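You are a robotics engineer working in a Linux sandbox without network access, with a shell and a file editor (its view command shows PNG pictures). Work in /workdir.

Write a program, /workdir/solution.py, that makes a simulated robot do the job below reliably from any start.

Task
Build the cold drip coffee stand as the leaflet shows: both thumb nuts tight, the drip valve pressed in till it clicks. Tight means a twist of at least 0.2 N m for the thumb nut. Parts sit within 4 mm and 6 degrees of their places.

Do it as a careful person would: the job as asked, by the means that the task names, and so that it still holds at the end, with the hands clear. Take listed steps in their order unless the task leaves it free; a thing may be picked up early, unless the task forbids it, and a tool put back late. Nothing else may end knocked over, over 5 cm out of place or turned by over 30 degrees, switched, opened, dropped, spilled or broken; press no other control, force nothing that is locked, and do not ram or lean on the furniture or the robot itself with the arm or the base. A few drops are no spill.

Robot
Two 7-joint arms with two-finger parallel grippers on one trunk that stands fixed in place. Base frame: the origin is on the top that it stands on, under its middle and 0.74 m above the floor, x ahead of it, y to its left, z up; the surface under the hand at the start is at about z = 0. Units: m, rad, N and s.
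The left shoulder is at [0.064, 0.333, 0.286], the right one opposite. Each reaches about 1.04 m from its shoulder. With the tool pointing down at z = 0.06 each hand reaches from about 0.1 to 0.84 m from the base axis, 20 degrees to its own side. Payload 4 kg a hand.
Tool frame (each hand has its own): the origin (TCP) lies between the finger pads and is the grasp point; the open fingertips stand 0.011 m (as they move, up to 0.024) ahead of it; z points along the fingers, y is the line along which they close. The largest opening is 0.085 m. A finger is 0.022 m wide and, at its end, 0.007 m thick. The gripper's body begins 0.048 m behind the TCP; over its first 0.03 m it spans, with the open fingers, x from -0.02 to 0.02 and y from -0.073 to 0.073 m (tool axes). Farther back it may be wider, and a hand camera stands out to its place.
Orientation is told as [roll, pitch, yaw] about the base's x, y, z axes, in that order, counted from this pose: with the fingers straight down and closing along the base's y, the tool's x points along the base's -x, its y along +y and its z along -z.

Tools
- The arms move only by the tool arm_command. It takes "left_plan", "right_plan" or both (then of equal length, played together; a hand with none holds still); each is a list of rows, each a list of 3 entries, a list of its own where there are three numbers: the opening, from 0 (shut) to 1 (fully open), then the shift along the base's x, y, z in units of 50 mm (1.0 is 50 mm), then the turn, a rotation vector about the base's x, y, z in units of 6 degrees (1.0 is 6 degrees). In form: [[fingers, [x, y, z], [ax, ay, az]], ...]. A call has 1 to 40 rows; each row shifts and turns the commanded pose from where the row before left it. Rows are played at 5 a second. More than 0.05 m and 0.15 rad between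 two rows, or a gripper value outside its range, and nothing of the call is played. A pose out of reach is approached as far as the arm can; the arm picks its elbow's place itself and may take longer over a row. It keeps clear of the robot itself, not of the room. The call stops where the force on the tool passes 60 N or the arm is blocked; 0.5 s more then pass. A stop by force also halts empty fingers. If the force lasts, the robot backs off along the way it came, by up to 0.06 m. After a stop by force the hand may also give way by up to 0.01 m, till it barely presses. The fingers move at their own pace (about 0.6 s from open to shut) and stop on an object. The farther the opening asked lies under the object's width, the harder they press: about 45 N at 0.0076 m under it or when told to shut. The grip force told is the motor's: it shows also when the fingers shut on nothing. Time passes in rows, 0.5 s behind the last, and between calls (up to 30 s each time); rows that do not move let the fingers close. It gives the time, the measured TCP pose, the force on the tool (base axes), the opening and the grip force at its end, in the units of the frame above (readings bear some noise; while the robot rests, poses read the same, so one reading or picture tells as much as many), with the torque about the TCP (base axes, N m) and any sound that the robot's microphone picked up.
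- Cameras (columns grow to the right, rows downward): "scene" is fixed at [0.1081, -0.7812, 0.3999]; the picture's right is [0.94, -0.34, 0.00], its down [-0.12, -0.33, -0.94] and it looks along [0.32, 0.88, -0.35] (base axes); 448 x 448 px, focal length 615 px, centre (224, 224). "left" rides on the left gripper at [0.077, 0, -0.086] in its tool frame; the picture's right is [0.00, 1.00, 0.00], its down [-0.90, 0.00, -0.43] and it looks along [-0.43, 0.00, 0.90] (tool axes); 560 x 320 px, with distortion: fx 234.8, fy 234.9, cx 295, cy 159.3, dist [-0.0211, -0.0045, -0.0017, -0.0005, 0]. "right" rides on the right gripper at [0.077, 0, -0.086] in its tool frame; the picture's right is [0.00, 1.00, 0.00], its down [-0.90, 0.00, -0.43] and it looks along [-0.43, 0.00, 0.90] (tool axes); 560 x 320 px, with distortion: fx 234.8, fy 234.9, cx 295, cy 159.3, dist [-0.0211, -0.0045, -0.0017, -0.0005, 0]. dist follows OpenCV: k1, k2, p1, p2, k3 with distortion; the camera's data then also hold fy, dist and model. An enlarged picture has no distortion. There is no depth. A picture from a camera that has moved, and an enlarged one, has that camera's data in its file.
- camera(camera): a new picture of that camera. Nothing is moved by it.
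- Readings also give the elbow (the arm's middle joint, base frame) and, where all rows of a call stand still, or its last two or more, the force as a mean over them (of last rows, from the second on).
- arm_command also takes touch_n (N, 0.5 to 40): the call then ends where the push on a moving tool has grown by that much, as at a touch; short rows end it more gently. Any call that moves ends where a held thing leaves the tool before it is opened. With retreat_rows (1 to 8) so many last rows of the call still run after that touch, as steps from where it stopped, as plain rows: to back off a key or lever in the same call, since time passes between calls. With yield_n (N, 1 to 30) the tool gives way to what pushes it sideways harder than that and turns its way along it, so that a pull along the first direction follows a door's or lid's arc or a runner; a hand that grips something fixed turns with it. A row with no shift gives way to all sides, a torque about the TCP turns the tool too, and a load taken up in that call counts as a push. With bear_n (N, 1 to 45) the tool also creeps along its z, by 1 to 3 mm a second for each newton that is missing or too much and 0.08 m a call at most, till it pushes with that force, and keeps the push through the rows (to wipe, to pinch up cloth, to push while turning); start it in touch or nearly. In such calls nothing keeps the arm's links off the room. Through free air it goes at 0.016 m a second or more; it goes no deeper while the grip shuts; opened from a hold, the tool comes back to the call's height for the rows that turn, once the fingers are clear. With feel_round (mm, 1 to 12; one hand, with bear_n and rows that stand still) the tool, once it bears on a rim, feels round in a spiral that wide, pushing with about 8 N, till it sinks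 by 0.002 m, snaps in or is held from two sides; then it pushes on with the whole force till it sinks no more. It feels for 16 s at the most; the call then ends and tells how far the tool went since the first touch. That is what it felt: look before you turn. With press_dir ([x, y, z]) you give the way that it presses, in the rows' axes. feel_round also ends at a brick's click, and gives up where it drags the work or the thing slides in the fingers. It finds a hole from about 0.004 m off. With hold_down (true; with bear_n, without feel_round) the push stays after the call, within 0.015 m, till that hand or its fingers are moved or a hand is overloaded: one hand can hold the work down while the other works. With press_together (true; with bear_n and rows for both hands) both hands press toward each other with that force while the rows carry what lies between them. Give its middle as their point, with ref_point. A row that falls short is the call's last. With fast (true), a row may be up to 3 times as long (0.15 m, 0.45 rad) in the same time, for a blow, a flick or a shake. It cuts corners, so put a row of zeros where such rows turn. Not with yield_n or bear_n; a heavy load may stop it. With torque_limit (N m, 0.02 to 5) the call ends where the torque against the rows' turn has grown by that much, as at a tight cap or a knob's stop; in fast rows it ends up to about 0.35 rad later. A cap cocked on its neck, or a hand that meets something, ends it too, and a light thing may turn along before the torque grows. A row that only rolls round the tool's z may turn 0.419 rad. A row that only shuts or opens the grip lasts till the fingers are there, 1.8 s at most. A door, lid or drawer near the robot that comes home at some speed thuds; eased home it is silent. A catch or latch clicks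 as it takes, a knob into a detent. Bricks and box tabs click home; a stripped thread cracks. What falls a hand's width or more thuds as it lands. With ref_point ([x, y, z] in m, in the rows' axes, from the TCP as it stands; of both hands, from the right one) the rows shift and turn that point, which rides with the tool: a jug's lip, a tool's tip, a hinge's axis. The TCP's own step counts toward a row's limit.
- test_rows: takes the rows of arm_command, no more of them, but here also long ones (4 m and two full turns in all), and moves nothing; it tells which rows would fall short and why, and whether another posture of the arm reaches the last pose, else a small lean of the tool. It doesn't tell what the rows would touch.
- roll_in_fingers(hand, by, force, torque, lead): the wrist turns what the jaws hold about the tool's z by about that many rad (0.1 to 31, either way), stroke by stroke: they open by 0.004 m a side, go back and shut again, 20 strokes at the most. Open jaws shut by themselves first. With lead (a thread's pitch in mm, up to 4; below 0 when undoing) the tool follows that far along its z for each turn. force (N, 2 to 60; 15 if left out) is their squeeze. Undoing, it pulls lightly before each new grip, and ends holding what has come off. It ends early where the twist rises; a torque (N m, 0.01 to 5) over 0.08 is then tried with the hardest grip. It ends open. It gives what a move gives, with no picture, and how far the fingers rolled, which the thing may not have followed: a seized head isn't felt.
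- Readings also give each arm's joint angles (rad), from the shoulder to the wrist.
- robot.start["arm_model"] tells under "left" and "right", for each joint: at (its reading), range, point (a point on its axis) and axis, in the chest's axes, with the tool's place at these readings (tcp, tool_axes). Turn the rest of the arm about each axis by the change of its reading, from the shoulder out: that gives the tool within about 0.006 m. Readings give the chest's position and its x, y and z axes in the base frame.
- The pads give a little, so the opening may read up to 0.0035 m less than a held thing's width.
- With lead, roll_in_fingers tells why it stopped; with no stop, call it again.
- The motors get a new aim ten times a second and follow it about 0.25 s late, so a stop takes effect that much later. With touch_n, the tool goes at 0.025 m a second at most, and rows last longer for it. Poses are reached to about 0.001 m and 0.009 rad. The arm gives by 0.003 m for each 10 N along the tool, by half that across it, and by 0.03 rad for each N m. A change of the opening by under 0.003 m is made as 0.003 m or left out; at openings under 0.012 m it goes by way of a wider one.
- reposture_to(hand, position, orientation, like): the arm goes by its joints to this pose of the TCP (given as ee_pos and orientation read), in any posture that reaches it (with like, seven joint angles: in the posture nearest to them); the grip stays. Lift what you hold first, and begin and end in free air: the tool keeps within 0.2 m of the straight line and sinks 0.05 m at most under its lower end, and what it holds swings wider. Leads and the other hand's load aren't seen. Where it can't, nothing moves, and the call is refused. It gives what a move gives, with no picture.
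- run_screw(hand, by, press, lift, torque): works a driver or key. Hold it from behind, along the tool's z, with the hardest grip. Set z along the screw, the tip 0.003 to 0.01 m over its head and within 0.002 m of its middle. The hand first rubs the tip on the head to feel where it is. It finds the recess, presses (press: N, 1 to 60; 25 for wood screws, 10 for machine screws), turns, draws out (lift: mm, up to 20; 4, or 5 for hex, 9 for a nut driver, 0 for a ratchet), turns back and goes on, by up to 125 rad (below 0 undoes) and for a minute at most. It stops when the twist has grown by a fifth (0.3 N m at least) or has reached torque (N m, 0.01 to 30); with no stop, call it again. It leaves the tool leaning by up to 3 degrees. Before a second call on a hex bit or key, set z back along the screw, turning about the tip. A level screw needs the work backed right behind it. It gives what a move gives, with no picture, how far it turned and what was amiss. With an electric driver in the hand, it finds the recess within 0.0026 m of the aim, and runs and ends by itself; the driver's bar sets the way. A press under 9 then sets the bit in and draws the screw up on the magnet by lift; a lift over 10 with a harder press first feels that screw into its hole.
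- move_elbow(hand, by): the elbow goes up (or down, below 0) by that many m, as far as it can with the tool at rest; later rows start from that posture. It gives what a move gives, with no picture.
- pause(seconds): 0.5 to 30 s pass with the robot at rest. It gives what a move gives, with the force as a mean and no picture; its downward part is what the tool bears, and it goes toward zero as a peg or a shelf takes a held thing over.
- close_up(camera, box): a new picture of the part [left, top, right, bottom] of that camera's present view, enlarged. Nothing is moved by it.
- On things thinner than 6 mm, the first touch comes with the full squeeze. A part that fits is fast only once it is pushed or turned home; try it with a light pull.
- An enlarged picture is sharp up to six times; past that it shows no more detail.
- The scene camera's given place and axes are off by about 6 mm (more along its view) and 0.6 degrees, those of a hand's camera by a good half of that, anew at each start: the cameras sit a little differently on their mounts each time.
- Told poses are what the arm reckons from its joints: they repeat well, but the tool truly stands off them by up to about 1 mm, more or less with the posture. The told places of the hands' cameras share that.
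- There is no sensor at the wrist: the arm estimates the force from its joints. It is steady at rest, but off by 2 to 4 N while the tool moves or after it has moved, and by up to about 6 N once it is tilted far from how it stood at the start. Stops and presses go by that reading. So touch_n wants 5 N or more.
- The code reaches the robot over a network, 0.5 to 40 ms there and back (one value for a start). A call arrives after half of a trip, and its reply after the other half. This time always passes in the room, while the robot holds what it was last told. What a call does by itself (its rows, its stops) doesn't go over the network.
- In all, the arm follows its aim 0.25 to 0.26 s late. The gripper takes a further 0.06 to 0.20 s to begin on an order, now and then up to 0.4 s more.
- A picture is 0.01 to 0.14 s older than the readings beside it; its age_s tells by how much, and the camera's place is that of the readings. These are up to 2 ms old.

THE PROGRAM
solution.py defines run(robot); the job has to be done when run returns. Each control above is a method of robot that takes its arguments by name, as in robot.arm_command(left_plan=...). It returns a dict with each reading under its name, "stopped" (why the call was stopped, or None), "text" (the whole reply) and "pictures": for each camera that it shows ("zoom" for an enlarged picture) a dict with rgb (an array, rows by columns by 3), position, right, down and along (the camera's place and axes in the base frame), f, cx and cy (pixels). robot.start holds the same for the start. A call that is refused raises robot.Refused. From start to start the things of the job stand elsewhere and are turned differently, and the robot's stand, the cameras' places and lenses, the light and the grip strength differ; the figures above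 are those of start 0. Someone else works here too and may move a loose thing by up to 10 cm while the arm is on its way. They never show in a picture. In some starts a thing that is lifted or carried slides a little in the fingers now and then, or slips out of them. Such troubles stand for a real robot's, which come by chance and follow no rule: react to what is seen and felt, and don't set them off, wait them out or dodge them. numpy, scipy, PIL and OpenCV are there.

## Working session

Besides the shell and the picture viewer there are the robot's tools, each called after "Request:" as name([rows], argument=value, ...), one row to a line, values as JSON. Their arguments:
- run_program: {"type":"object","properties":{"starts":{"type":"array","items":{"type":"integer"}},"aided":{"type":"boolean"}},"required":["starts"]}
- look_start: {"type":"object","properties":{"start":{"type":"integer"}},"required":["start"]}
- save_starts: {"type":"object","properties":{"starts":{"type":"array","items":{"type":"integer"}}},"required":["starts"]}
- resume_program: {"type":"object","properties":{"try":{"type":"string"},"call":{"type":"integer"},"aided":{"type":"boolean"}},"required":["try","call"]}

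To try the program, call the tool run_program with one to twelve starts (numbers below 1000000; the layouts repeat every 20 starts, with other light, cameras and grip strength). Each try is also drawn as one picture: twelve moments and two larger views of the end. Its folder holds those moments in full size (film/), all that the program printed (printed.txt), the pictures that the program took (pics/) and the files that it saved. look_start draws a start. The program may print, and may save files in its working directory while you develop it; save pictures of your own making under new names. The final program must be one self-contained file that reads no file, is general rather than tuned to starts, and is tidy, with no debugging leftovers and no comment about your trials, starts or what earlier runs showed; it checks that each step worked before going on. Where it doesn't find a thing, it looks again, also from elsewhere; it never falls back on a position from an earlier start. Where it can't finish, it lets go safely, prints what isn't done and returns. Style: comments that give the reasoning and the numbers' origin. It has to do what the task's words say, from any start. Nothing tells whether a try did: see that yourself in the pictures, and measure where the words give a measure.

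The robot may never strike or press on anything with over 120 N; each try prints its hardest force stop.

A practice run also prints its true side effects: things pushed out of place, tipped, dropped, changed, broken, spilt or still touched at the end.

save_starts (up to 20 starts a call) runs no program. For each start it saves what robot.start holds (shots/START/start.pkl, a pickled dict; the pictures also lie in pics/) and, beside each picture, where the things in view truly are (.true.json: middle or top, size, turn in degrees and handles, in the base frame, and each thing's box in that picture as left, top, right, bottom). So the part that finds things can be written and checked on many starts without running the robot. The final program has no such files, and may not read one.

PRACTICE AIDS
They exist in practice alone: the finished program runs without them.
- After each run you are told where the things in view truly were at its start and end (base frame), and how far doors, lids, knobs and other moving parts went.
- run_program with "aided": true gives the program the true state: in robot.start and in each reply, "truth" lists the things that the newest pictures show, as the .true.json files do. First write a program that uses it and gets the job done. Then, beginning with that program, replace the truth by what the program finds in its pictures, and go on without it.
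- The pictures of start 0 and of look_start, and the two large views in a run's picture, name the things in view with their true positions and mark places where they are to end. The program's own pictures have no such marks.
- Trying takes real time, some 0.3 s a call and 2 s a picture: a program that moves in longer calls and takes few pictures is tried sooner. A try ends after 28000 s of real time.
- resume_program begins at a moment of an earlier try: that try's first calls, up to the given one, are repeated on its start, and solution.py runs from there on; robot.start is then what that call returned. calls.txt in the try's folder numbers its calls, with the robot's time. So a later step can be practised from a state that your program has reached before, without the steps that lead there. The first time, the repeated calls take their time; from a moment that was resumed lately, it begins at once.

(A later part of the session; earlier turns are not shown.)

```bash
cd /workdir; cat tmp/p1.txt | tail -60; cat tmp/p2.txt | tail -60; ps aux | grep t_plan | head; wc -l src/*.py
```

```text
26 39  long :r45 long :l45 jug:l50 shelf:l0(0.45,0.67)[17s] groun:l0 filte:l0 cup l:l15 short:l45 short:l45 shelf:r-10 thumb:l0 thumb:r0(0.51,1.00) water:r0 tank :r0 drip :r20
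25 45  long :l45 long :l45 jug:l-50[9s] shelf:r0 groun:l15 filte:l0 cup l:l15 short:l45 short:l45 shelf~:r-20(0.43,0.81)[12s] shelf:l0 thumb:l0 thumb:l0 water:l0 tank :r0 drip :r20
39 73  long :l45 long :l45 jug:r50 shelf~:r0[42s] shelf:l0 groun:r0 filte:r0 cup l:r0 short:l45 short:l45 shelf:l30 thumb:l0 thumb:l0(0.28,1.00) water:l0 tank :l0 drip :r20
100 69  long :l45 long :l45 jug:l50[9s] shelf:r0[38s] groun:r0 filte:l0 cup l:r0 short:l45 short:l45 shelf:l0 thumb:l0 thumb~:l20 thumb:l0 water:l0 tank :l0 drip :r20
101 254  long :r-65[14s] long :l45 jug:r0(1.00,0.51)[34s] shelf:l0[173s] groun:r0 filte:l0 cup l:l0 short:l45 short:l45 shelf:l0 thumb:l0 thumb~:r20 thumb:r0 water:r0 tank :r28 drip :r20
102 147  long :l45 long :l45 jug:l50[8s] shelf~:l20[93s] shelf:r0[19s] groun:l15 filte:l0 cup l:l0 short:l45 short:l45 shelf:r20 thumb:r0 thumb~:r20 thumb:r0 water:r0 tank :r0 drip :r20
103 195  long :r45 long :l45 jug:l50[22s] shelf~:l20[141s] shelf:l0 groun:r0 filte:l0 cup l:r0 short:l45 short:l45 shelf:l30 thumb:l0 thumb:l0 water:r0 tank :r0 drip :r20
104 51  long :l45 long :l45 jug:l-50 shelf:r0[16s] groun:l0 filte:l0 cup l:r0 short:l45 short:l45 shelf:r0 thumb:l0 thumb:l0 water:l0 tank :r0 drip :r20
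105 106  long :l45 long :l45 jug:l50 shelf~:r0[42s] shelf:l0[11s] groun:l0 filte:l0 cup l:r15 short:l45 short:l45 shelf:l30 thumb:r0 thumb:l0 water:l0 tank :r0 drip :r20
106 105  long :l45 long :l45 jug:l50[18s] shelf:r0(0.58,0.68)[48s] groun:r0 filte:l0 cup l:r15 short:l45 short:l45 shelf:r10 thumb:l0 thumb~:l20 thumb:r0 water:r0 tank :l0 drip :r20
107 138  long :l45 long :l45 jug:l50 shelf~:l20[70s] shelf:l0[32s] groun:l15 filte:l0 cup l:r0 short:l45 short:l45 shelf:r10 thumb:l0 thumb~:l30 thumb:l0 water:r0 tank :r0 drip :r20
108 145  long :l45 long :r45 jug:r0(1.00,0.51)[14s] shelf:r0(0.28,0.67)[28s] groun:r0 filte:r0 cup l:l0 short:l45 short:l45 shelf~:l35[40s] shelf:l0 thumb:l0 thumb:l0 water:l0 tank :r0 drip :r20
109 89  long :l45 long :r45 jug:l50[19s] shelf:l0[24s] groun:l0 filte:l0 cup l:l15 short:l45 short:l45 shelf:l10 thumb:l0(0.35,1.00) thumb~:l20 thumb:r0 water:l0 tank :r0 drip :r20
110 61  long :r45 long :r55 jug:r50 shelf:r0[26s] groun:l0 filte:l0 cup l:r0 short:l45 short:l45 shelf:l0 thumb:l0 thumb:l0 water:l0 tank :r28 drip :r20
111 88  long :l45 long :l45 jug:r50[27s] shelf:r0(0.35,0.68)[28s] groun:r0 filte:r0 cup l:r15 short:l45 short:l45 shelf:l30(0.30,1.00) thumb:l0 thumb:r0 water:l0 tank :r28 drip :r20
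112 112  long :l45 long :l45 jug:l0(0.83,0.51)[21s] shelf~:r20[41s] shelf:r0[19s] groun:l15 filte:l0 cup l:r0 short:l45 short:l45 shelf:r20 thumb:l0 thumb:l0(0.33,1.00) water:r0 tank :r15 drip :r20
113 55  long :l45 long :l45 jug:l0(1.00,0.51)[12s] shelf:r0[10s] groun:r0 filte:l0 cup l:l0 short:l45 short:l45 shelf:r-20(0.26,1.00) thumb:l0 thumb~:l30 thumb:l0 water:r0 tank :r0 drip :r20
114 66  long :l45 long :l45 jug:r50 shelf:l0[30s] groun:r0 filte:l0 cup l:l15 short:l45 short:l45 shelf:l10 thumb:r0 thumb~:l20 thumb:r0 water:r0 tank :r0 drip :r20
115 60  long :r45 long :l45 jug:r50 shelf:r-10(0.68,0.17)[22s] groun:r0 filte:l0 cup l:l0 short:l45 short:l45 shelf:l30(0.41,1.00) thumb:l0 thumb~:l20 thumb:r0 water:r0 tank :r0 drip :r20
116 66  long :l45 long :l45 jug:r50[16s] shelf:r0[34s] groun:r0 filte:l0 cup l:r0 short:l45 short:l45 shelf:l10 thumb:l0 thumb:l0 water:r0 tank :l0 drip :r20
117 40  long :l45 long :l45 jug:l-50 shelf:r0[10s] groun:r0 filte:l0 cup l:r0 short:l45 short:l45 shelf:r-20 thumb:l0 thumb~:l20 thumb:l0 water:l0 tank :r0 drip :r20
118 98  long :l45 long :l45 jug:l0(1.00,0.51)[9s] shelf~:r20[58s] shelf:l0 groun:l0 filte:l0 cup l:r28 short:l45 short:l45 shelf:l20 thumb:r0 thumb:l0 water:r15 tank :r28 drip :r20
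119 76  long :l45 long :l45 jug:r50 shelf:l0(0.48,0.68)[38s] groun:r0 filte:r0 cup l:r0 short:l45 short:l45 shelf:r10 thumb:l0 thumb~:l20 thumb:l0 water:r15 tank :r0 drip :r20
120 48  long :l45 long :l45 jug:l0(1.00,0.51) shelf~:r0[15s] shelf:l0 groun:r0 filte:l0 cup l:r0 short:l45 short:l45 shelf:l30 thumb:l0 thumb:l0 water:r0 tank :l28 drip :r20
121 56  long :l45 long :l45 jug:r0(1.00,0.51)[13s] shelf:l0[17s] groun:r0 filte:r0 cup l:l0(0.60,1.00) short:l45 short:l45 shelf:l20 thumb:l0 thumb~:r20 thumb:r0 water:l0 tank :r0 drip :r20
122 53  long :l45 long :l45 jug:l50 shelf:r0[30s] groun:l0 filte:l0 cup l:r0 short:l45 short:l45 shelf:l0 thumb:l0 thumb:r0 water:r0 tank :l0 drip :r20
123 39  long :l45 long :r45 jug:l50 shelf:r0[17s] groun:l15 filte:r0 cup l:r0 short:l45 short:r45 shelf:r0 thumb:l0 thumb:l0(0.41,1.00) water:l0 tank :r28 drip :r20
124 40  long :l45 long :l45 jug:l50 shelf:r0[19s] groun:l15 filte:l0 cup l:r0 short:l45 short:l45 shelf:l10 thumb:r0 thumb:l0 water:l0 tank :l0 drip :r20
125 39  long :l45 long :l45 jug:l50 shelf:l0(0.27,0.68)[15s] groun:r0 filte:l0 cup l:l0 short:l45 short:l45 shelf:l30 thumb:l0 thumb:l0 water:l0 tank :r0 drip :r20
126 31  long :l45 long :r45 jug:r0(1.00,0.51) shelf:r0[11s] groun:r0 filte:r0 cup l:r0 short:l45 short:l45 shelf:r-10 thumb:l0 thumb:l0 water:l0 tank :r0 drip :r20
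127 35  long :r45 long :l45 jug:r50 shelf:l0[12s] groun:r0 filte:r0 cup l:l0 short:l45 short:l45 shelf:r20 thumb:l0 thumb:l0 water:r0 tank :r0 drip :r20
128 37  long :l45 long :l45 jug:r50 shelf:r0[13s] groun:l0 filte:l0 cup l:r0 short:l45 short:l45 shelf:r0 thumb:l0 thumb:l0 water:l0 tank :l0 drip :r20
129 64  long :r45 long :l45 jug:r0(1.00,0.51) shelf~:r0[29s] shelf:r0 groun:l0 filte:l0 cup l:r0 short:l45 short:l45 shelf:r20 thumb:l0 thumb:l0 water:r0 tank :r0 drip :r20
31 32  long :r45 long :r45 jug:r50 shelf:l0(0.56,0.68)[9s] groun:l0 filte:l0 cup l:l0 short:l45 short:l45 shelf:r20 thumb~:l30 thumb:l0 thumb~:l20 thumb:l0 water:r0 tank :r0 drip :r20
23 29  long :l45 long :l45 jug:l0(1.00,0.51) shelf:l0(0.36,0.68)[11s] groun:r0 filte:r0 cup l:r15 short:l45 short:l45 shelf:r20 thumb:l0 thumb~:l20 thumb:l0 water:r0 tank :r0 drip :r20
140 37  long :l45 long :l45 jug:l50 shelf:r0[15s] groun:l0 filte:r0 cup l:l0 short:l45 short:l45 shelf:r0 thumb:r0 thumb:l0 water:r0 tank :r0 drip :r20
141 35  long :l45 long :l45 jug:l0(1.00,0.51) shelf:l0 groun:l0 filte:r0 cup l:r15 short:l45 short:l45 shelf:l0 thumb:r0 thumb~:r20 thumb:l0 water:l15 tank :r28 drip :r20
142 51  long :l45 long :r45 jug:l50 shelf:r0[20s] groun:l0 filte:l0 cup l:r0 short:l45 short:l45 shelf:r0 thumb:l0 thumb~:l20 thumb:l0 water:r0 tank :r0 drip :r20
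143 259  long :l45 long :l45 jug:l50[19s] shelf:r0[89s] groun:r0 filte:l0[23s] cup l:r0 short:l45[9s] short:l45 shelf:r0[8s] thumb:l0 thumb:l0 water:l0[16s] tank :r0 drip :r20
144 76  long :l45 long :r45 jug:r0(1.00,0.51)[14s] shelf:r0[23s] groun:r0 filte:l0 cup l:l15 short:l45 short:l45 shelf:l0 thumb:r0 thumb:l0 water:r0 tank :r0 drip :r20
145 71  long :l45 long :l45 jug:l50[16s] shelf:l0[27s] groun:l15 filte:l0 cup l:r0 short:l45 short:l45 shelf:l0 thumb~:l20 thumb:l0 thumb~:r20 thumb:l0 water:r0 tank :r28 drip :r20
146 163  long :l45 long :l45 jug:r50[12s] shelf:r0[37s] groun:l0 filte:r0 cup l:l0[13s] short:l45 short:l45 shelf:r20[13s] thumb:l0(0.36,1.00) thumb:l0(0.29,1.00) water:l0[10s] tank :r0 drip :r20
147 107  long :l45 long :l45 jug:r0(1.00,0.51)[36s] shelf:r0[36s] groun:r0 filte:l0 cup l:r0 short:l45 short:l45 shelf:r10 thumb:l0 thumb:l0 water:l0 tank :l15 drip :r20
148 91  long :l45 long :l45 jug:r50[13s] shelf:r0[31s] groun:r0 filte:r0 cup l:r15 short:l45 short:l45 shelf:r10 thumb:l0 thumb~:r30 thumb:r0 water:r0 tank :l0 drip :r20
149 100  long :r45 long :l45 jug:l0(1.00,0.51)[12s] shelf:r0[57s] groun:l15 filte:l0 cup l:r0 short:l45 short:l45 shelf:l0 thumb:l0 thumb:l0 water:r0 tank :r28 drip :r20
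150 73  long :l45 long :l45 jug:r50[9s] shelf:l0[27s] groun:r0 filte:l0 cup l:l0 short:l45 short:l45 shelf:l20 thumb:r0 thumb:l0 water:l0 tank :r0 drip :r20
151 191  long :l45 long :l45 jug:r50[31s] shelf:r0[78s] groun:r0 filte:l0 cup l:r0 short:l45 short:l45 shelf:l0 thumb:r0 thumb:r0 water:l0 tank :l0[9s] drip :r20
152 115  long :l45 long :l45 jug:r50[17s] shelf:l0(0.54,0.68)[60s] groun:r15 filte:l0 cup l:l0 short:l45 short:l45 shelf:r10 thumb:l0 thumb:r0 water:l0 tank :r0 drip :r20
153 85  long :l45 long :l45 jug:r50[16s] shelf:r0[43s] groun:r0 filte:l0 cup l:l15 short:l45 short:l45 shelf:l10 thumb:l0 thumb~:l30 thumb:r0 water:r0 tank :r15 drip :r20
154 65  long :l45 long :r45 jug:r0(1.00,0.51)[14s] shelf:l0(0.36,0.68)[15s] groun:l0 filte:l0 cup l:r0 short:l45 short:l45 shelf:r20 thumb:l0 thumb~:l20 thumb:r0 water:r0 tank :l15 drip :r20
155 74  long :l45 long :l45 jug:r50[12s] shelf:r0[30s] groun:r0 filte:r0 cup l:l0 short:l45 short:l45 shelf:r0 thumb:l0 thumb:r0 water:r0 tank :r0 drip :r20
156 119  long :l45 long :l45 jug:r50[20s] shelf:l0[53s] groun:r0 filte:r0 cup l:l15 short:l45 short:l45 shelf:r-10 thumb:l0 thumb~:l30 thumb:r0 water:l0 tank :r0 drip :r20
157 85  long :l45 long :r45 jug:l50 shelf:r0[50s] groun:l0 filte:r0 cup l:r0 short:l45 short:l45 shelf:l0 thumb:l0 thumb~:l40 thumb:r0 water:l0 tank :r28 drip :r20
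158 87  long :l45 long :l45 jug:r50 shelf:r0[55s] groun:r0 filte:r0 cup l:l0 short:l45 short:l45 shelf:r0 thumb:l0 thumb:l0 water:l0 tank :r0 drip :r20
159 57  long :l45 long :l45 jug:r50[10s] shelf:r0[21s] groun:l0 filte:l0 cup l:r0 short:l45 short:l45 shelf:r0 thumb:l0 thumb:l0 water:r15 tank :r0 drip :r20
160 66  long :l45 long :l45 jug:r50[9s] shelf:l0[25s] groun:r0 filte:r0 cup l:r0 short:l45 short:l45 shelf:l0 thumb:l0 thumb:l0 water:l0 tank :r0 drip :r20
161 140  long :l45 long :l45 jug:r50[9s] shelf~:r20[59s] shelf:r0[47s] groun:r15 filte:l0(0.51,1.00) cup l:r0 short:l45 short:l45 shelf:r10 thumb:r0 thumb:l0(0.59,1.00) water:l15 tank :r15 drip :l20
162 71  long :l45 long :l45 jug:l0(1.00,0.51) shelf:l0(0.51,0.68)[37s] groun:r0 filte:r0 cup l:l0 short:l45 short:l45 shelf:r20 thumb:l0 thumb~:l20 thumb:r0 water:r0 tank :l0 drip :r20
163 58  long :l45 long :l45 jug:l50 shelf:l0[25s] groun:r0 filte:r0 cup l:r0 short:l45 short:l45 shelf:l0 thumb:l0 thumb~:l30 thumb:r0 water:l0 tank :r0 drip :r20
164 41  long :l45 long :r45 jug:l50 shelf:l0[15s] groun:l0 filte:l0 cup l:l28 short:l45 short:l45 shelf:l0 thumb:l0 thumb~:l20 thumb:r0 water:r0 tank :r0 drip :r20
165 35  long :r45 long :l45 jug:r50 shelf:l0(0.48,0.68)[13s] groun:l0 filte:l0 cup l:r0 short:l45 short:l45 shelf:r-10 thumb:l0 thumb:l0 water:r0 tank :l0 drip :r20
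166 71  long :l45 long :l45 jug:l50 shelf~:l20[34s] shelf:l0[10s] groun:r0 filte:r0 cup l:r0 short:r45 short:l45 shelf:r20 thumb:r0 thumb:l0 water:r0 tank :l0 drip :r20
167 40  long :l45 long :l45 jug:l50 shelf:r0[22s] groun:r0 filte:l0 cup l:r15 short:l45 short:l45 shelf:l0 thumb:l0 thumb:r0 water:r0 tank :l15 drip :r20
168 33  long :l45 long :l45 jug:r-50 shelf:l0[10s] groun:r0 filte:l0 cup l:r0 short:l45 short:l45 shelf:r20 thumb:r0 thumb:l0(0.46,1.00) water:r0 tank :l0 drip :r20
169 62  long :l45 long :l45 jug:l50 shelf:l0[39s] groun:l15 filte:r0 cup l:r0 short:l45 short:l45 shelf:l0 thumb:l0 thumb~:l20 thumb:r0 water:r0 tank :r0 drip :r20
agent     5554  0.0  0.0   4320  2688 ?        S    10:18   0:00 grep t_plan
  282 src/a_geometry.py
  143 src/b_parts.py
  397 src/c_vision.py
  221 src/d_motion.py
   78 src/dev.py
   34 src/dev_collect.py
  103 src/e_plan.py
  176 src/f_task.py
  138 src/g_steps.py
  385 src/h_job.py
 1957 total
```

```bash
cd /workdir; cat src/a_geometry.py src/b_parts.py
```

```text
import contextlib
import functools
import itertools

import cv2
import numpy as np
from scipy import ndimage
from scipy.spatial.transform import Rotation

MM = 1e-3
DEG = np.pi / 180
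UP = np.array([0.0, 0.0, 1.0])
HANDS = ("left", "right")


class Trouble(Exception):
    """A step did not work; the text says what was seen or felt."""


class Slip(Trouble):
    """The fingers have lost their hold on a part."""


# ----------------------------------------------------------------------------
# Frames (4 x 4 matrices) and solids
# ----------------------------------------------------------------------------

def frame(pos=(0, 0, 0), rot=np.eye(3)):
    T = np.eye(4)
    T[:3, :3], T[:3, 3] = rot, pos
    return T


def rot_y(a):
    c, s = np.cos(a), np.sin(a)
    return np.array([[c, 0, s], [0, 1, 0], [-s, 0, c]])


def rot_z(a):
    c, s = np.cos(a), np.sin(a)
    return np.array([[c, -s, 0], [s, c, 0], [0, 0, 1]])


def rot_of(vector):
    return Rotation.from_rotvec(vector).as_matrix()


def turn_between(A, B):
    """Rotation vector, in base axes, that takes the axes of A to those of B."""
    return Rotation.from_matrix(B[:3, :3] @ A[:3, :3].T).as_rotvec()


def inverse(T):
    return frame(-T[:3, :3].T @ T[:3, 3], T[:3, :3].T)


def apply(T, points):
    return np.asarray(points) @ T[:3, :3].T + T[:3, 3]


def shifted(T, by):
    return frame(T[:3, 3] + by, T[:3, :3])


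def standing(x, y, z=0.0, yaw=0.0):
    return frame((x, y, z), rot_z(yaw))


def yaw_of(T):
    return np.arctan2(T[1, 0], T[0, 0])


def lean_of(T):
    return np.arccos(np.clip(T[2, 2], -1, 1))


def with_height(xy, z):
    return np.concatenate([xy, np.full((*xy.shape[:-1], 1), z)], axis=-1)


def unit(v):
    return v / np.maximum(np.linalg.norm(v, axis=-1, keepdims=True), 1e-12)


class Solid:
    """A box, or with a radius a cylinder, round the z axis; it may be bored along that axis."""

    def __init__(self, pose, half, radius=0.0, bore=0.0):
        self.pose, self.half, self.radius, self.bore = pose, np.array(half, float), radius, bore
        reach = np.abs(pose[:3, :3]) @ (self.half + [radius, radius, 0])
        self.low, self.high = pose[:3, 3] - reach, pose[:3, 3] + reach
        self.size = np.sqrt(self.half @ self.half + radius ** 2)

    def moved(self, T):
        return Solid(T @ self.pose, self.half, self.radius, self.bore)

    def filled(self):
        return Solid(self.pose, self.half, self.radius)

    def distance(self, points):
        p = (points - self.pose[:3, 3]) @ self.pose[:3, :3]
        d = np.abs(p) - self.half
        side = (np.hypot(np.maximum(d[..., 0], 0), np.maximum(d[..., 1], 0))
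                + np.minimum(np.maximum(d[..., 0], d[..., 1]), 0) - self.radius)
        if self.bore:
            side = np.maximum(side, self.bore - np.hypot(p[..., 0], p[..., 1]))
        return (np.hypot(np.maximum(side, 0), np.maximum(d[..., 2], 0))
                + np.minimum(np.maximum(side, d[..., 2]), 0))

    def hides(self, eye, points, grow=0.0):
        """Which of the points lie behind this solid, made larger by `grow`, as seen from the eye."""
        o = (eye - self.pose[:3, 3]) @ self.pose[:3, :3]
        d = (points - eye) @ self.pose[:3, :3] + 1e-12

        def within(r):
            a, b = (d[:, :2] ** 2).sum(1), d[:, :2] @ o[:2]
            root = np.sqrt(np.maximum(b * b - a * (o[:2] @ o[:2] - r * r), 0))
            return (-b - root) / a, (-b + root) / a

        half = self.half + self.radius * np.array([1, 1, 0]) + grow
        ends = np.sort([(-half - o) / d, (half - o) / d], axis=0)
        enters, leaves = np.maximum(ends[0].max(1), 0), np.minimum(ends[1].min(1), 1)
        if self.radius:
            first, last = within(self.radius + grow)
            enters, leaves = np.maximum(enters, first), np.minimum(leaves, last)
        hidden = leaves > enters
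        if self.bore > max(grow, 0):
            first, last = within(self.bore - grow)
            hidden &= (first > enters) | (last < leaves)
        return hidden

    def skin(self, step=7 * MM):
        """Points on the surface, closer together than a rod is thick."""
        def span(h):
            return np.linspace(-h, h, int(2 * h / step) + 2)

        hx, hy, hz = self.half
        if self.radius:
            a = np.linspace(0, 2 * np.pi, int(2 * np.pi * self.radius / step) + 5)
            ring = self.radius * np.c_[np.cos(a), np.sin(a)]
            points = [(*p, z) for p in ring for z in span(hz)]
            points += [(*(k * p), z) for p in ring[::2] for k in (0.3, 0.65) for z in (-hz, hz)]
        else:
            grid = np.array(list(itertools.product(span(hx), span(hy), span(hz))))
            points = grid[np.isclose(np.abs(grid), self.half).any(1)]
        return apply(self.pose, points)


def box(x0, x1, y0, y1, z0, z1, bore=0):
    """Box between these bounds, in mm."""
    low, high = np.array([x0, y0, z0]) * MM, np.array([x1, y1, z1]) * MM
    return Solid(frame((low + high) / 2), np.abs(high - low) / 2, bore=bore * MM)


def cylinder(r, z0, z1, x=0, y=0, bore=0):
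    """Cylinder along z, in mm."""
    middle = np.array([x, y, (z0 + z1) / 2]) * MM
    return Solid(frame(middle), (0, 0, abs(z1 - z0) / 2 * MM), r * MM, bore * MM)


def bar(a, b, half_x=0, half_y=0, radius=0):
    """Bar from a to b, in mm; half_x lies as near the x axis as it can."""
    a, b = np.array(a) * MM, np.array(b) * MM
    z = unit(b - a)
    y = unit(np.cross(z, [1, 1e-6, 0]))
    pose = frame((a + b) / 2, np.c_[np.cross(y, z), y, z])
    return Solid(pose, (half_x * MM, half_y * MM, np.linalg.norm(b - a) / 2), radius * MM)


TABLE = box(20, 740, -720, 760, -30, 0)      # as far as things may stand on it


def gap_between(points, solids, most=0.03):
    """Least distance from the points to the solids; more than `most` is of no interest."""
    low, high = points.min(0) - most, points.max(0) + most
    for solid in solids:
        if (solid.low < high).all() and (solid.high > low).all():
            near = points[((points > solid.low - most) & (points < solid.high + most)).all(1)]
            if len(near):
                most = min(most, solid.distance(near).min())
            if most <= 0:
                break
    return most


# ----------------------------------------------------------------------------
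# The hand and the arm
# ----------------------------------------------------------------------------

FULL_OPEN = 0.085
FINGERS_DOWN = np.diag([-1.0, 1.0, -1.0])       # tool axes at orientation 0, 0, 0


def tool_pose(pos, heading, tilt=0.0):
    """The camera looks toward `heading`; a tilt swings the fingers that way too."""
    return frame(pos, rot_z(heading) @ rot_y(-tilt) @ FINGERS_DOWN)


def fingertip(width):
    """How far the tips stand ahead of the TCP. They swing on links of 57 mm."""
    return min(0.024, np.sqrt(0.05715 ** 2 - (width / 2 - 0.0049) ** 2) - 0.032)


def finger_solids(width):
    w, tip = width / 2 / MM, fingertip(width) / MM
    solids = []
    for s in (1, -1):
        solids += [box(-11, 11, s * w, s * (w + 7.5), tip - 38, tip),
                   box(-9, 9, s * (w + 7), s * (w + 13), tip - 42, tip - 7)]
    return solids


def hand_solids(width):
    """The hand behind its fingers, in the tool frame, as measured in side views of it."""
    w, tip = width / 2 / MM, fingertip(width) / MM
    solids = [box(-20, 20, -22, 22, -62, -48), box(-20, 20, -42, 42, -98, -62),
              cylinder(38, -215, -98),
              bar((76, 0, -89), (87, 0, -113), 13, 13),        # camera
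              bar((38, 0, -122), (73, 0, -108), 5, 6),         # its stalk
              box(37, 77, -46, 46, -168, -135),                # sensor head on the wrist
              box(-53, -30, -15, 15, -124, -83)]               # plug housing
    for s in (1, -1):
        knuckle, heel = (0, s * (w + 8), tip - 43), (0, s * (w + 25), tip - 48)
        top = (0, s * (56 + 0.2 * w), -66 - 0.55 * w)
        solids += [bar((0, s * 13, -68), knuckle, 19, 6), bar(knuckle, heel, 14, 7),
                   bar(heel, top, 14, 8), bar(top, (0, s * 30, -80), 14, 8)]
    return solids


class Chain:
    """An arm as a ball shoulder, an elbow and a ball wrist (true to about 1 cm).

    Angles are counted about +z, +y, +z, +y, +z, +y, +z of the arm stretched upward.
    """

    def __init__(self, start, hand):
        model = start["arm_model"][hand]
        T, points, signs = np.eye(4), [], []
        for i, (point, axis, at) in enumerate(zip(model["point"], model["axis"], model["at"])):
            point, axis = apply(T, point), T[:3, :3] @ axis
            points.append(point)
            signs.append(np.sign(axis[1 if i % 2 else 2]))
            back = rot_of(-at * unit(axis))
            T = frame(point - back @ point, back) @ T
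        heights = [points[1][2], points[3][2], points[5][2], apply(T, model["tcp"])[2]]
        self.upper, self.fore, self.hand = np.diff(heights)
        self.shoulder = np.array([*points[0][:2], heights[0]]) + start["chest position"]
        self.signs = np.array(signs)
        self.low, self.high = np.array(model["range"]).T

    def forward(self, a):
        """Tool pose and elbow for these angles."""
        R = rot_z(a[0]) @ rot_y(a[1]) @ rot_z(a[2])
        elbow = self.shoulder + self.upper * R[:, 2]
        R = R @ rot_y(a[3])
        wrist = elbow + self.fore * R[:, 2]
        R = R @ rot_z(a[4]) @ rot_y(a[5]) @ rot_z(a[6] + np.pi)
        return frame(wrist + self.hand * R[:, 2], R), elbow

    def angles(self, T):
        """Angles with the elbow up; a wrist out of reach is drawn in or pushed out level."""
        d = T[:3, 3] - self.hand * T[:3, 2] - self.shoulder
        span = np.clip(np.linalg.norm(d), 0.2, 0.73)
        out = np.sqrt(max(span ** 2 - d[2] ** 2, 1e-4))
        u, f = self.upper, self.fore
        bend = np.arccos((span ** 2 - u * u - f * f) / (2 * u * f))
        lean = np.arctan2(out, d[2]) - np.arctan2(f * np.sin(bend), u + f * np.cos(bend))
        swing = np.arctan2(d[1], d[0])
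        M = (rot_z(swing) @ rot_y(lean + bend)).T @ T[:3, :3] @ rot_z(np.pi)
        return np.array([swing, lean, 0, bend, np.arctan2(M[1, 2], M[0, 2]),
                         np.arccos(np.clip(M[2, 2], -1, 1)), np.arctan2(M[2, 1], -M[2, 0])])

    def limits(self):
        """The joints' ranges, kept off the stretched elbow and the flipped wrist."""
        low, high = self.low.copy(), self.high.copy()
        low[[0, 3, 4, 5]] = -2.5, 0.35, -2.2, 0.15
        high[[0, 4]] = 2.5, 2.2
        return low, high

    def slack(self, a):
        low, high = self.limits()
        return min((a - low).min(), (high - a).min())


# ----------------------------------------------------------------------------
# The kit. Sizes are in mm, measured in enlarged pictures; z = 0 is a part's underside.
# ----------------------------------------------------------------------------

def ring(r, z, x=0):
    """An edge: rows of point and direction."""
    a = np.linspace(0, 2 * np.pi, int(np.clip(3 * r, 16, 64)), endpoint=False)
    c, s, o = np.cos(a), np.sin(a), np.zeros_like(a)
    return np.c_[(x + r * c) * MM, r * s * MM, o + z * MM, -s, c, o]


def line(a, b, step=3.0):
    a, b = np.array(a, float), np.array(b, float)
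    count = int(np.clip(np.linalg.norm(b - a) / step, 3, 40))
    points = np.linspace(a, b, 2 * count + 1)[1::2] * MM
    return np.c_[points, np.tile(unit(b - a), (count, 1))]


def rectangle(x, y, z, corner=3):
    """Four edges, without the rounded corners."""
    return ([line((corner - x, s * y, z), (x - corner, s * y, z)) for s in (1, -1)]
            + [line((s * x, corner - y, z), (s * x, y - corner, z)) for s in (1, -1)])


def outline(*profile):
    """The walls through these pairs of radius and height."""
    return [(*a, *b, 0) for a, b in zip(profile, profile[1:])]


# Colours against the table's, as ranges of log ratios: lightness, redness, yellowness.
BEIGE = (-0.6, 0.4), (-0.04, 0.04), (-0.05, 0.08)
WOOD = (-1.4, 0.0), (0.12, 0.32), (-0.14, 0.17)
BRASS = (-1.0, 0.5), (-0.22, -0.02), (0.22, 0.8)
ORANGE = (-1.2, -0.3), (-0.03, 0.28), (0.26, 0.75)
BLUE = (-1.0, 0.0), (-0.28, -0.06), (-0.5, -0.16)
BLACK = (-3.0, -0.6), (-0.05, 0.09), (-0.28, 0.06)
WHITE = (-0.15, 0.7), (-0.01, 0.06), (-0.2, -0.09)
STEEL = (-0.5, 0.6), (-0.01, 0.07), (-0.25, -0.1)
GLASS = (-0.45, -0.08), (-0.09, -0.035), (-0.08, 0.02)


class Kind:
    """A shape: solids to keep clear of, and sharp edges and round walls to find in pictures.

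    A wall is (radius, z, radius, z, x of its axis); what shows of it is its outline.
    `slices` are the heights at which its cross-section is sought by its colour, and
    `rest` is how high it stands over the table as the kit is laid out.
    """

    def __init__(self, name, solids, edges, walls, colour, slices, rest=0, is_round=True, clear=False):
        self.name, self.solids, self.edges, self.walls = name, solids, edges, walls
        self.colour, self.slices, self.rest = colour, np.array(slices) * MM, rest * MM
        self.round, self.clear = is_round, clear
        self.height = max(s.high[2] for s in solids)
        self.skin = np.vstack([s.skin() for s in solids])
        self.radius = np.hypot(*self.skin[:, :2].T).max()

    def contour(self, eye):
        """All edges as they would show from this eye (in the shape's own frame)."""
        edges = list(self.edges)
        for r0, z0, r1, z1, x in self.walls:
            east, north, height = eye / MM - [x, 0, 0]
            r = r0 + (r1 - r0) * (height - z0) / (z1 - z0)
            if abs(r) < 0.8 * np.hypot(east, north):
                for side in (1, -1):
                    a = np.arctan2(north, east) + side * np.arccos(r / np.hypot(east, north))
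                    c, s = np.cos(a), np.sin(a)
                    edges.append(line((x + r0 * c, r0 * s, z0), (x + r1 * c, r1 * s, z1)))
        return edges


RODS, ROD_TOP = (70, -70), 264
PLATE_TOP, RECESS_FLOOR = 22, 16
FOOT, FLOOR = 16, 20        # cup and tank: the foot that hangs in a shelf's hole, and the floor inside

BASE = Kind("base",
            [box(-95, 95, -55, 55, 0, PLATE_TOP - 0.6)]
            + [cylinder(3.9, PLATE_TOP, ROD_TOP - 1.5, x) for x in RODS]
            + [cylinder(2.9, ROD_TOP - 1.5, ROD_TOP, x) for x in RODS],
            [*rectangle(94.8, 55, PLATE_TOP - 0.6), ring(31.05, PLATE_TOP)]
            + [ring(r, ROD_TOP - z, x) for x in RODS for r, z in ((2.9, 0), (4, 1.5), (3.9, 17))],
            [(r, z0, r, z1, x) for x in RODS for r, z0, z1 in ((3.85, PLATE_TOP, 246), (4, 247, 262))],
            WOOD, [17], is_round=False)


def sleeve(name, length):
    return Kind(name, [cylinder(9.5, 0, length)], [ring(9.5, 0), ring(9.5, length)],
                [(9.5, 0, 9.5, length, 0)], BLACK, [10, length / 2, length - 3], rest=10)


def beaker(name, height, colour):
    return Kind(name,
                [cylinder(19.5, 0, FOOT), cylinder(27.4, FOOT, FLOOR), cylinder(27.4, FLOOR, height, bore=24.4)],
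                [ring(19.5, 0), ring(27.4, FOOT), ring(27.4, height), ring(24.4, height)],
                [(19.5, 0, 19.5, FOOT, 0), (27.4, FOOT, 27.4, height, 0)], colour, [FLOOR + 2, height - 5])


def lid(name, hole, colour):
    return Kind(name, [cylinder(21, 0, 7), cylinder(27.5, 7, 15, bore=hole)],
                [ring(27.5, 7), ring(27.5, 15), ring(hole + 3, 15)], [(27.5, 7, 27.5, 15, 0)],
                colour, [13])


LONG, SHORT = sleeve("long sleeve", 120), sleeve("short sleeve", 85)
CUP, TANK = beaker("grounds cup", 68, ORANGE), beaker("water tank", 101, BLUE)
CUP_LID, TANK_LID = lid("cup lid", 8, BLACK), lid("tank lid", 5, WHITE)
SHELF = Kind("shelf", [box(-88, 88, -28, 28, 0, 10, bore=21)],
             [*rectangle(88, 28, 10), *rectangle(88, 28, 0), ring(21.5, 10)]
             + [ring(5.5, 10, x) for x in RODS], [], WOOD, [9], rest=12, is_round=False)
JUG = Kind("jug",
           [cylinder(29, 0, 60), cylinder(25.5, 60, 70), cylinder(22.5, 70, 86), cylinder(24, 86, 92, bore=21)],
           [ring(28, 1.3), ring(25.8, 4.4), ring(24, 92), ring(21.3, 92)],
           outline((28.8, 2), (28.8, 60), (22.1, 77.7), (24, 92))
           + outline((25.9, 5), (25.9, 60), (18.8, 78.2), (21.3, 92)), GLASS, [10, 50], clear=True)
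FILTER = Kind("filter", [cylinder(22.7, 0, 2), cylinder(2, 2, 33.5), cylinder(5.9, 33.5, 44), cylinder(5, 44, 45)],
              [ring(22.6, 1.2), ring(21, 2), ring(5.9, 33.5), ring(5, 45)],
              [(2, 3, 2, 33, 0), (5.9, 33.5, 5.9, 44, 0)], STEEL, [1])
NUT = Kind("thumb nut", [cylinder(9, 0, 5), cylinder(13.5, 5, 14, bore=4)],
           [ring(13.45, 5), ring(13.45, 14), ring(4.4, 14)], [(13.45, 5, 13.45, 14, 0)], BRASS, [11])
VALVE = Kind("drip valve", [cylinder(4, 0, 108), cylinder(11, 108, 122)],
             [ring(10.9, 108.2), ring(10.9, 121.6)], [(4, 10, 4, 108, 0), (10.9, 108.2, 10.9, 121.6, 0)],
             BRASS, [45, 80, 115], rest=5)
# The leaflet is an A3 board that leans back (toward +y) against a stay.
LEAFLET = Kind("leaflet", [bar((0, 3, 0), (0, 143, 262), 210, 3), box(-210, 210, 0, 193, 0, 2)],
               [line((-210, 0, 2), (210, 0, 2))]
               + [line((x, 0, 2), (x, 140, 264)) for x in (210, -210)], [], WHITE, [1], is_round=False)


class Thing:
    def __init__(self, kind, pose):
        self.kind, self.pose = kind, pose

    def solids(self):
        return [s.moved(self.pose) for s in self.kind.solids]

    def skin(self):
        return apply(self.pose, self.kind.skin)


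def solids_of(things):
    return [s for thing in things for s in thing.solids()]
```

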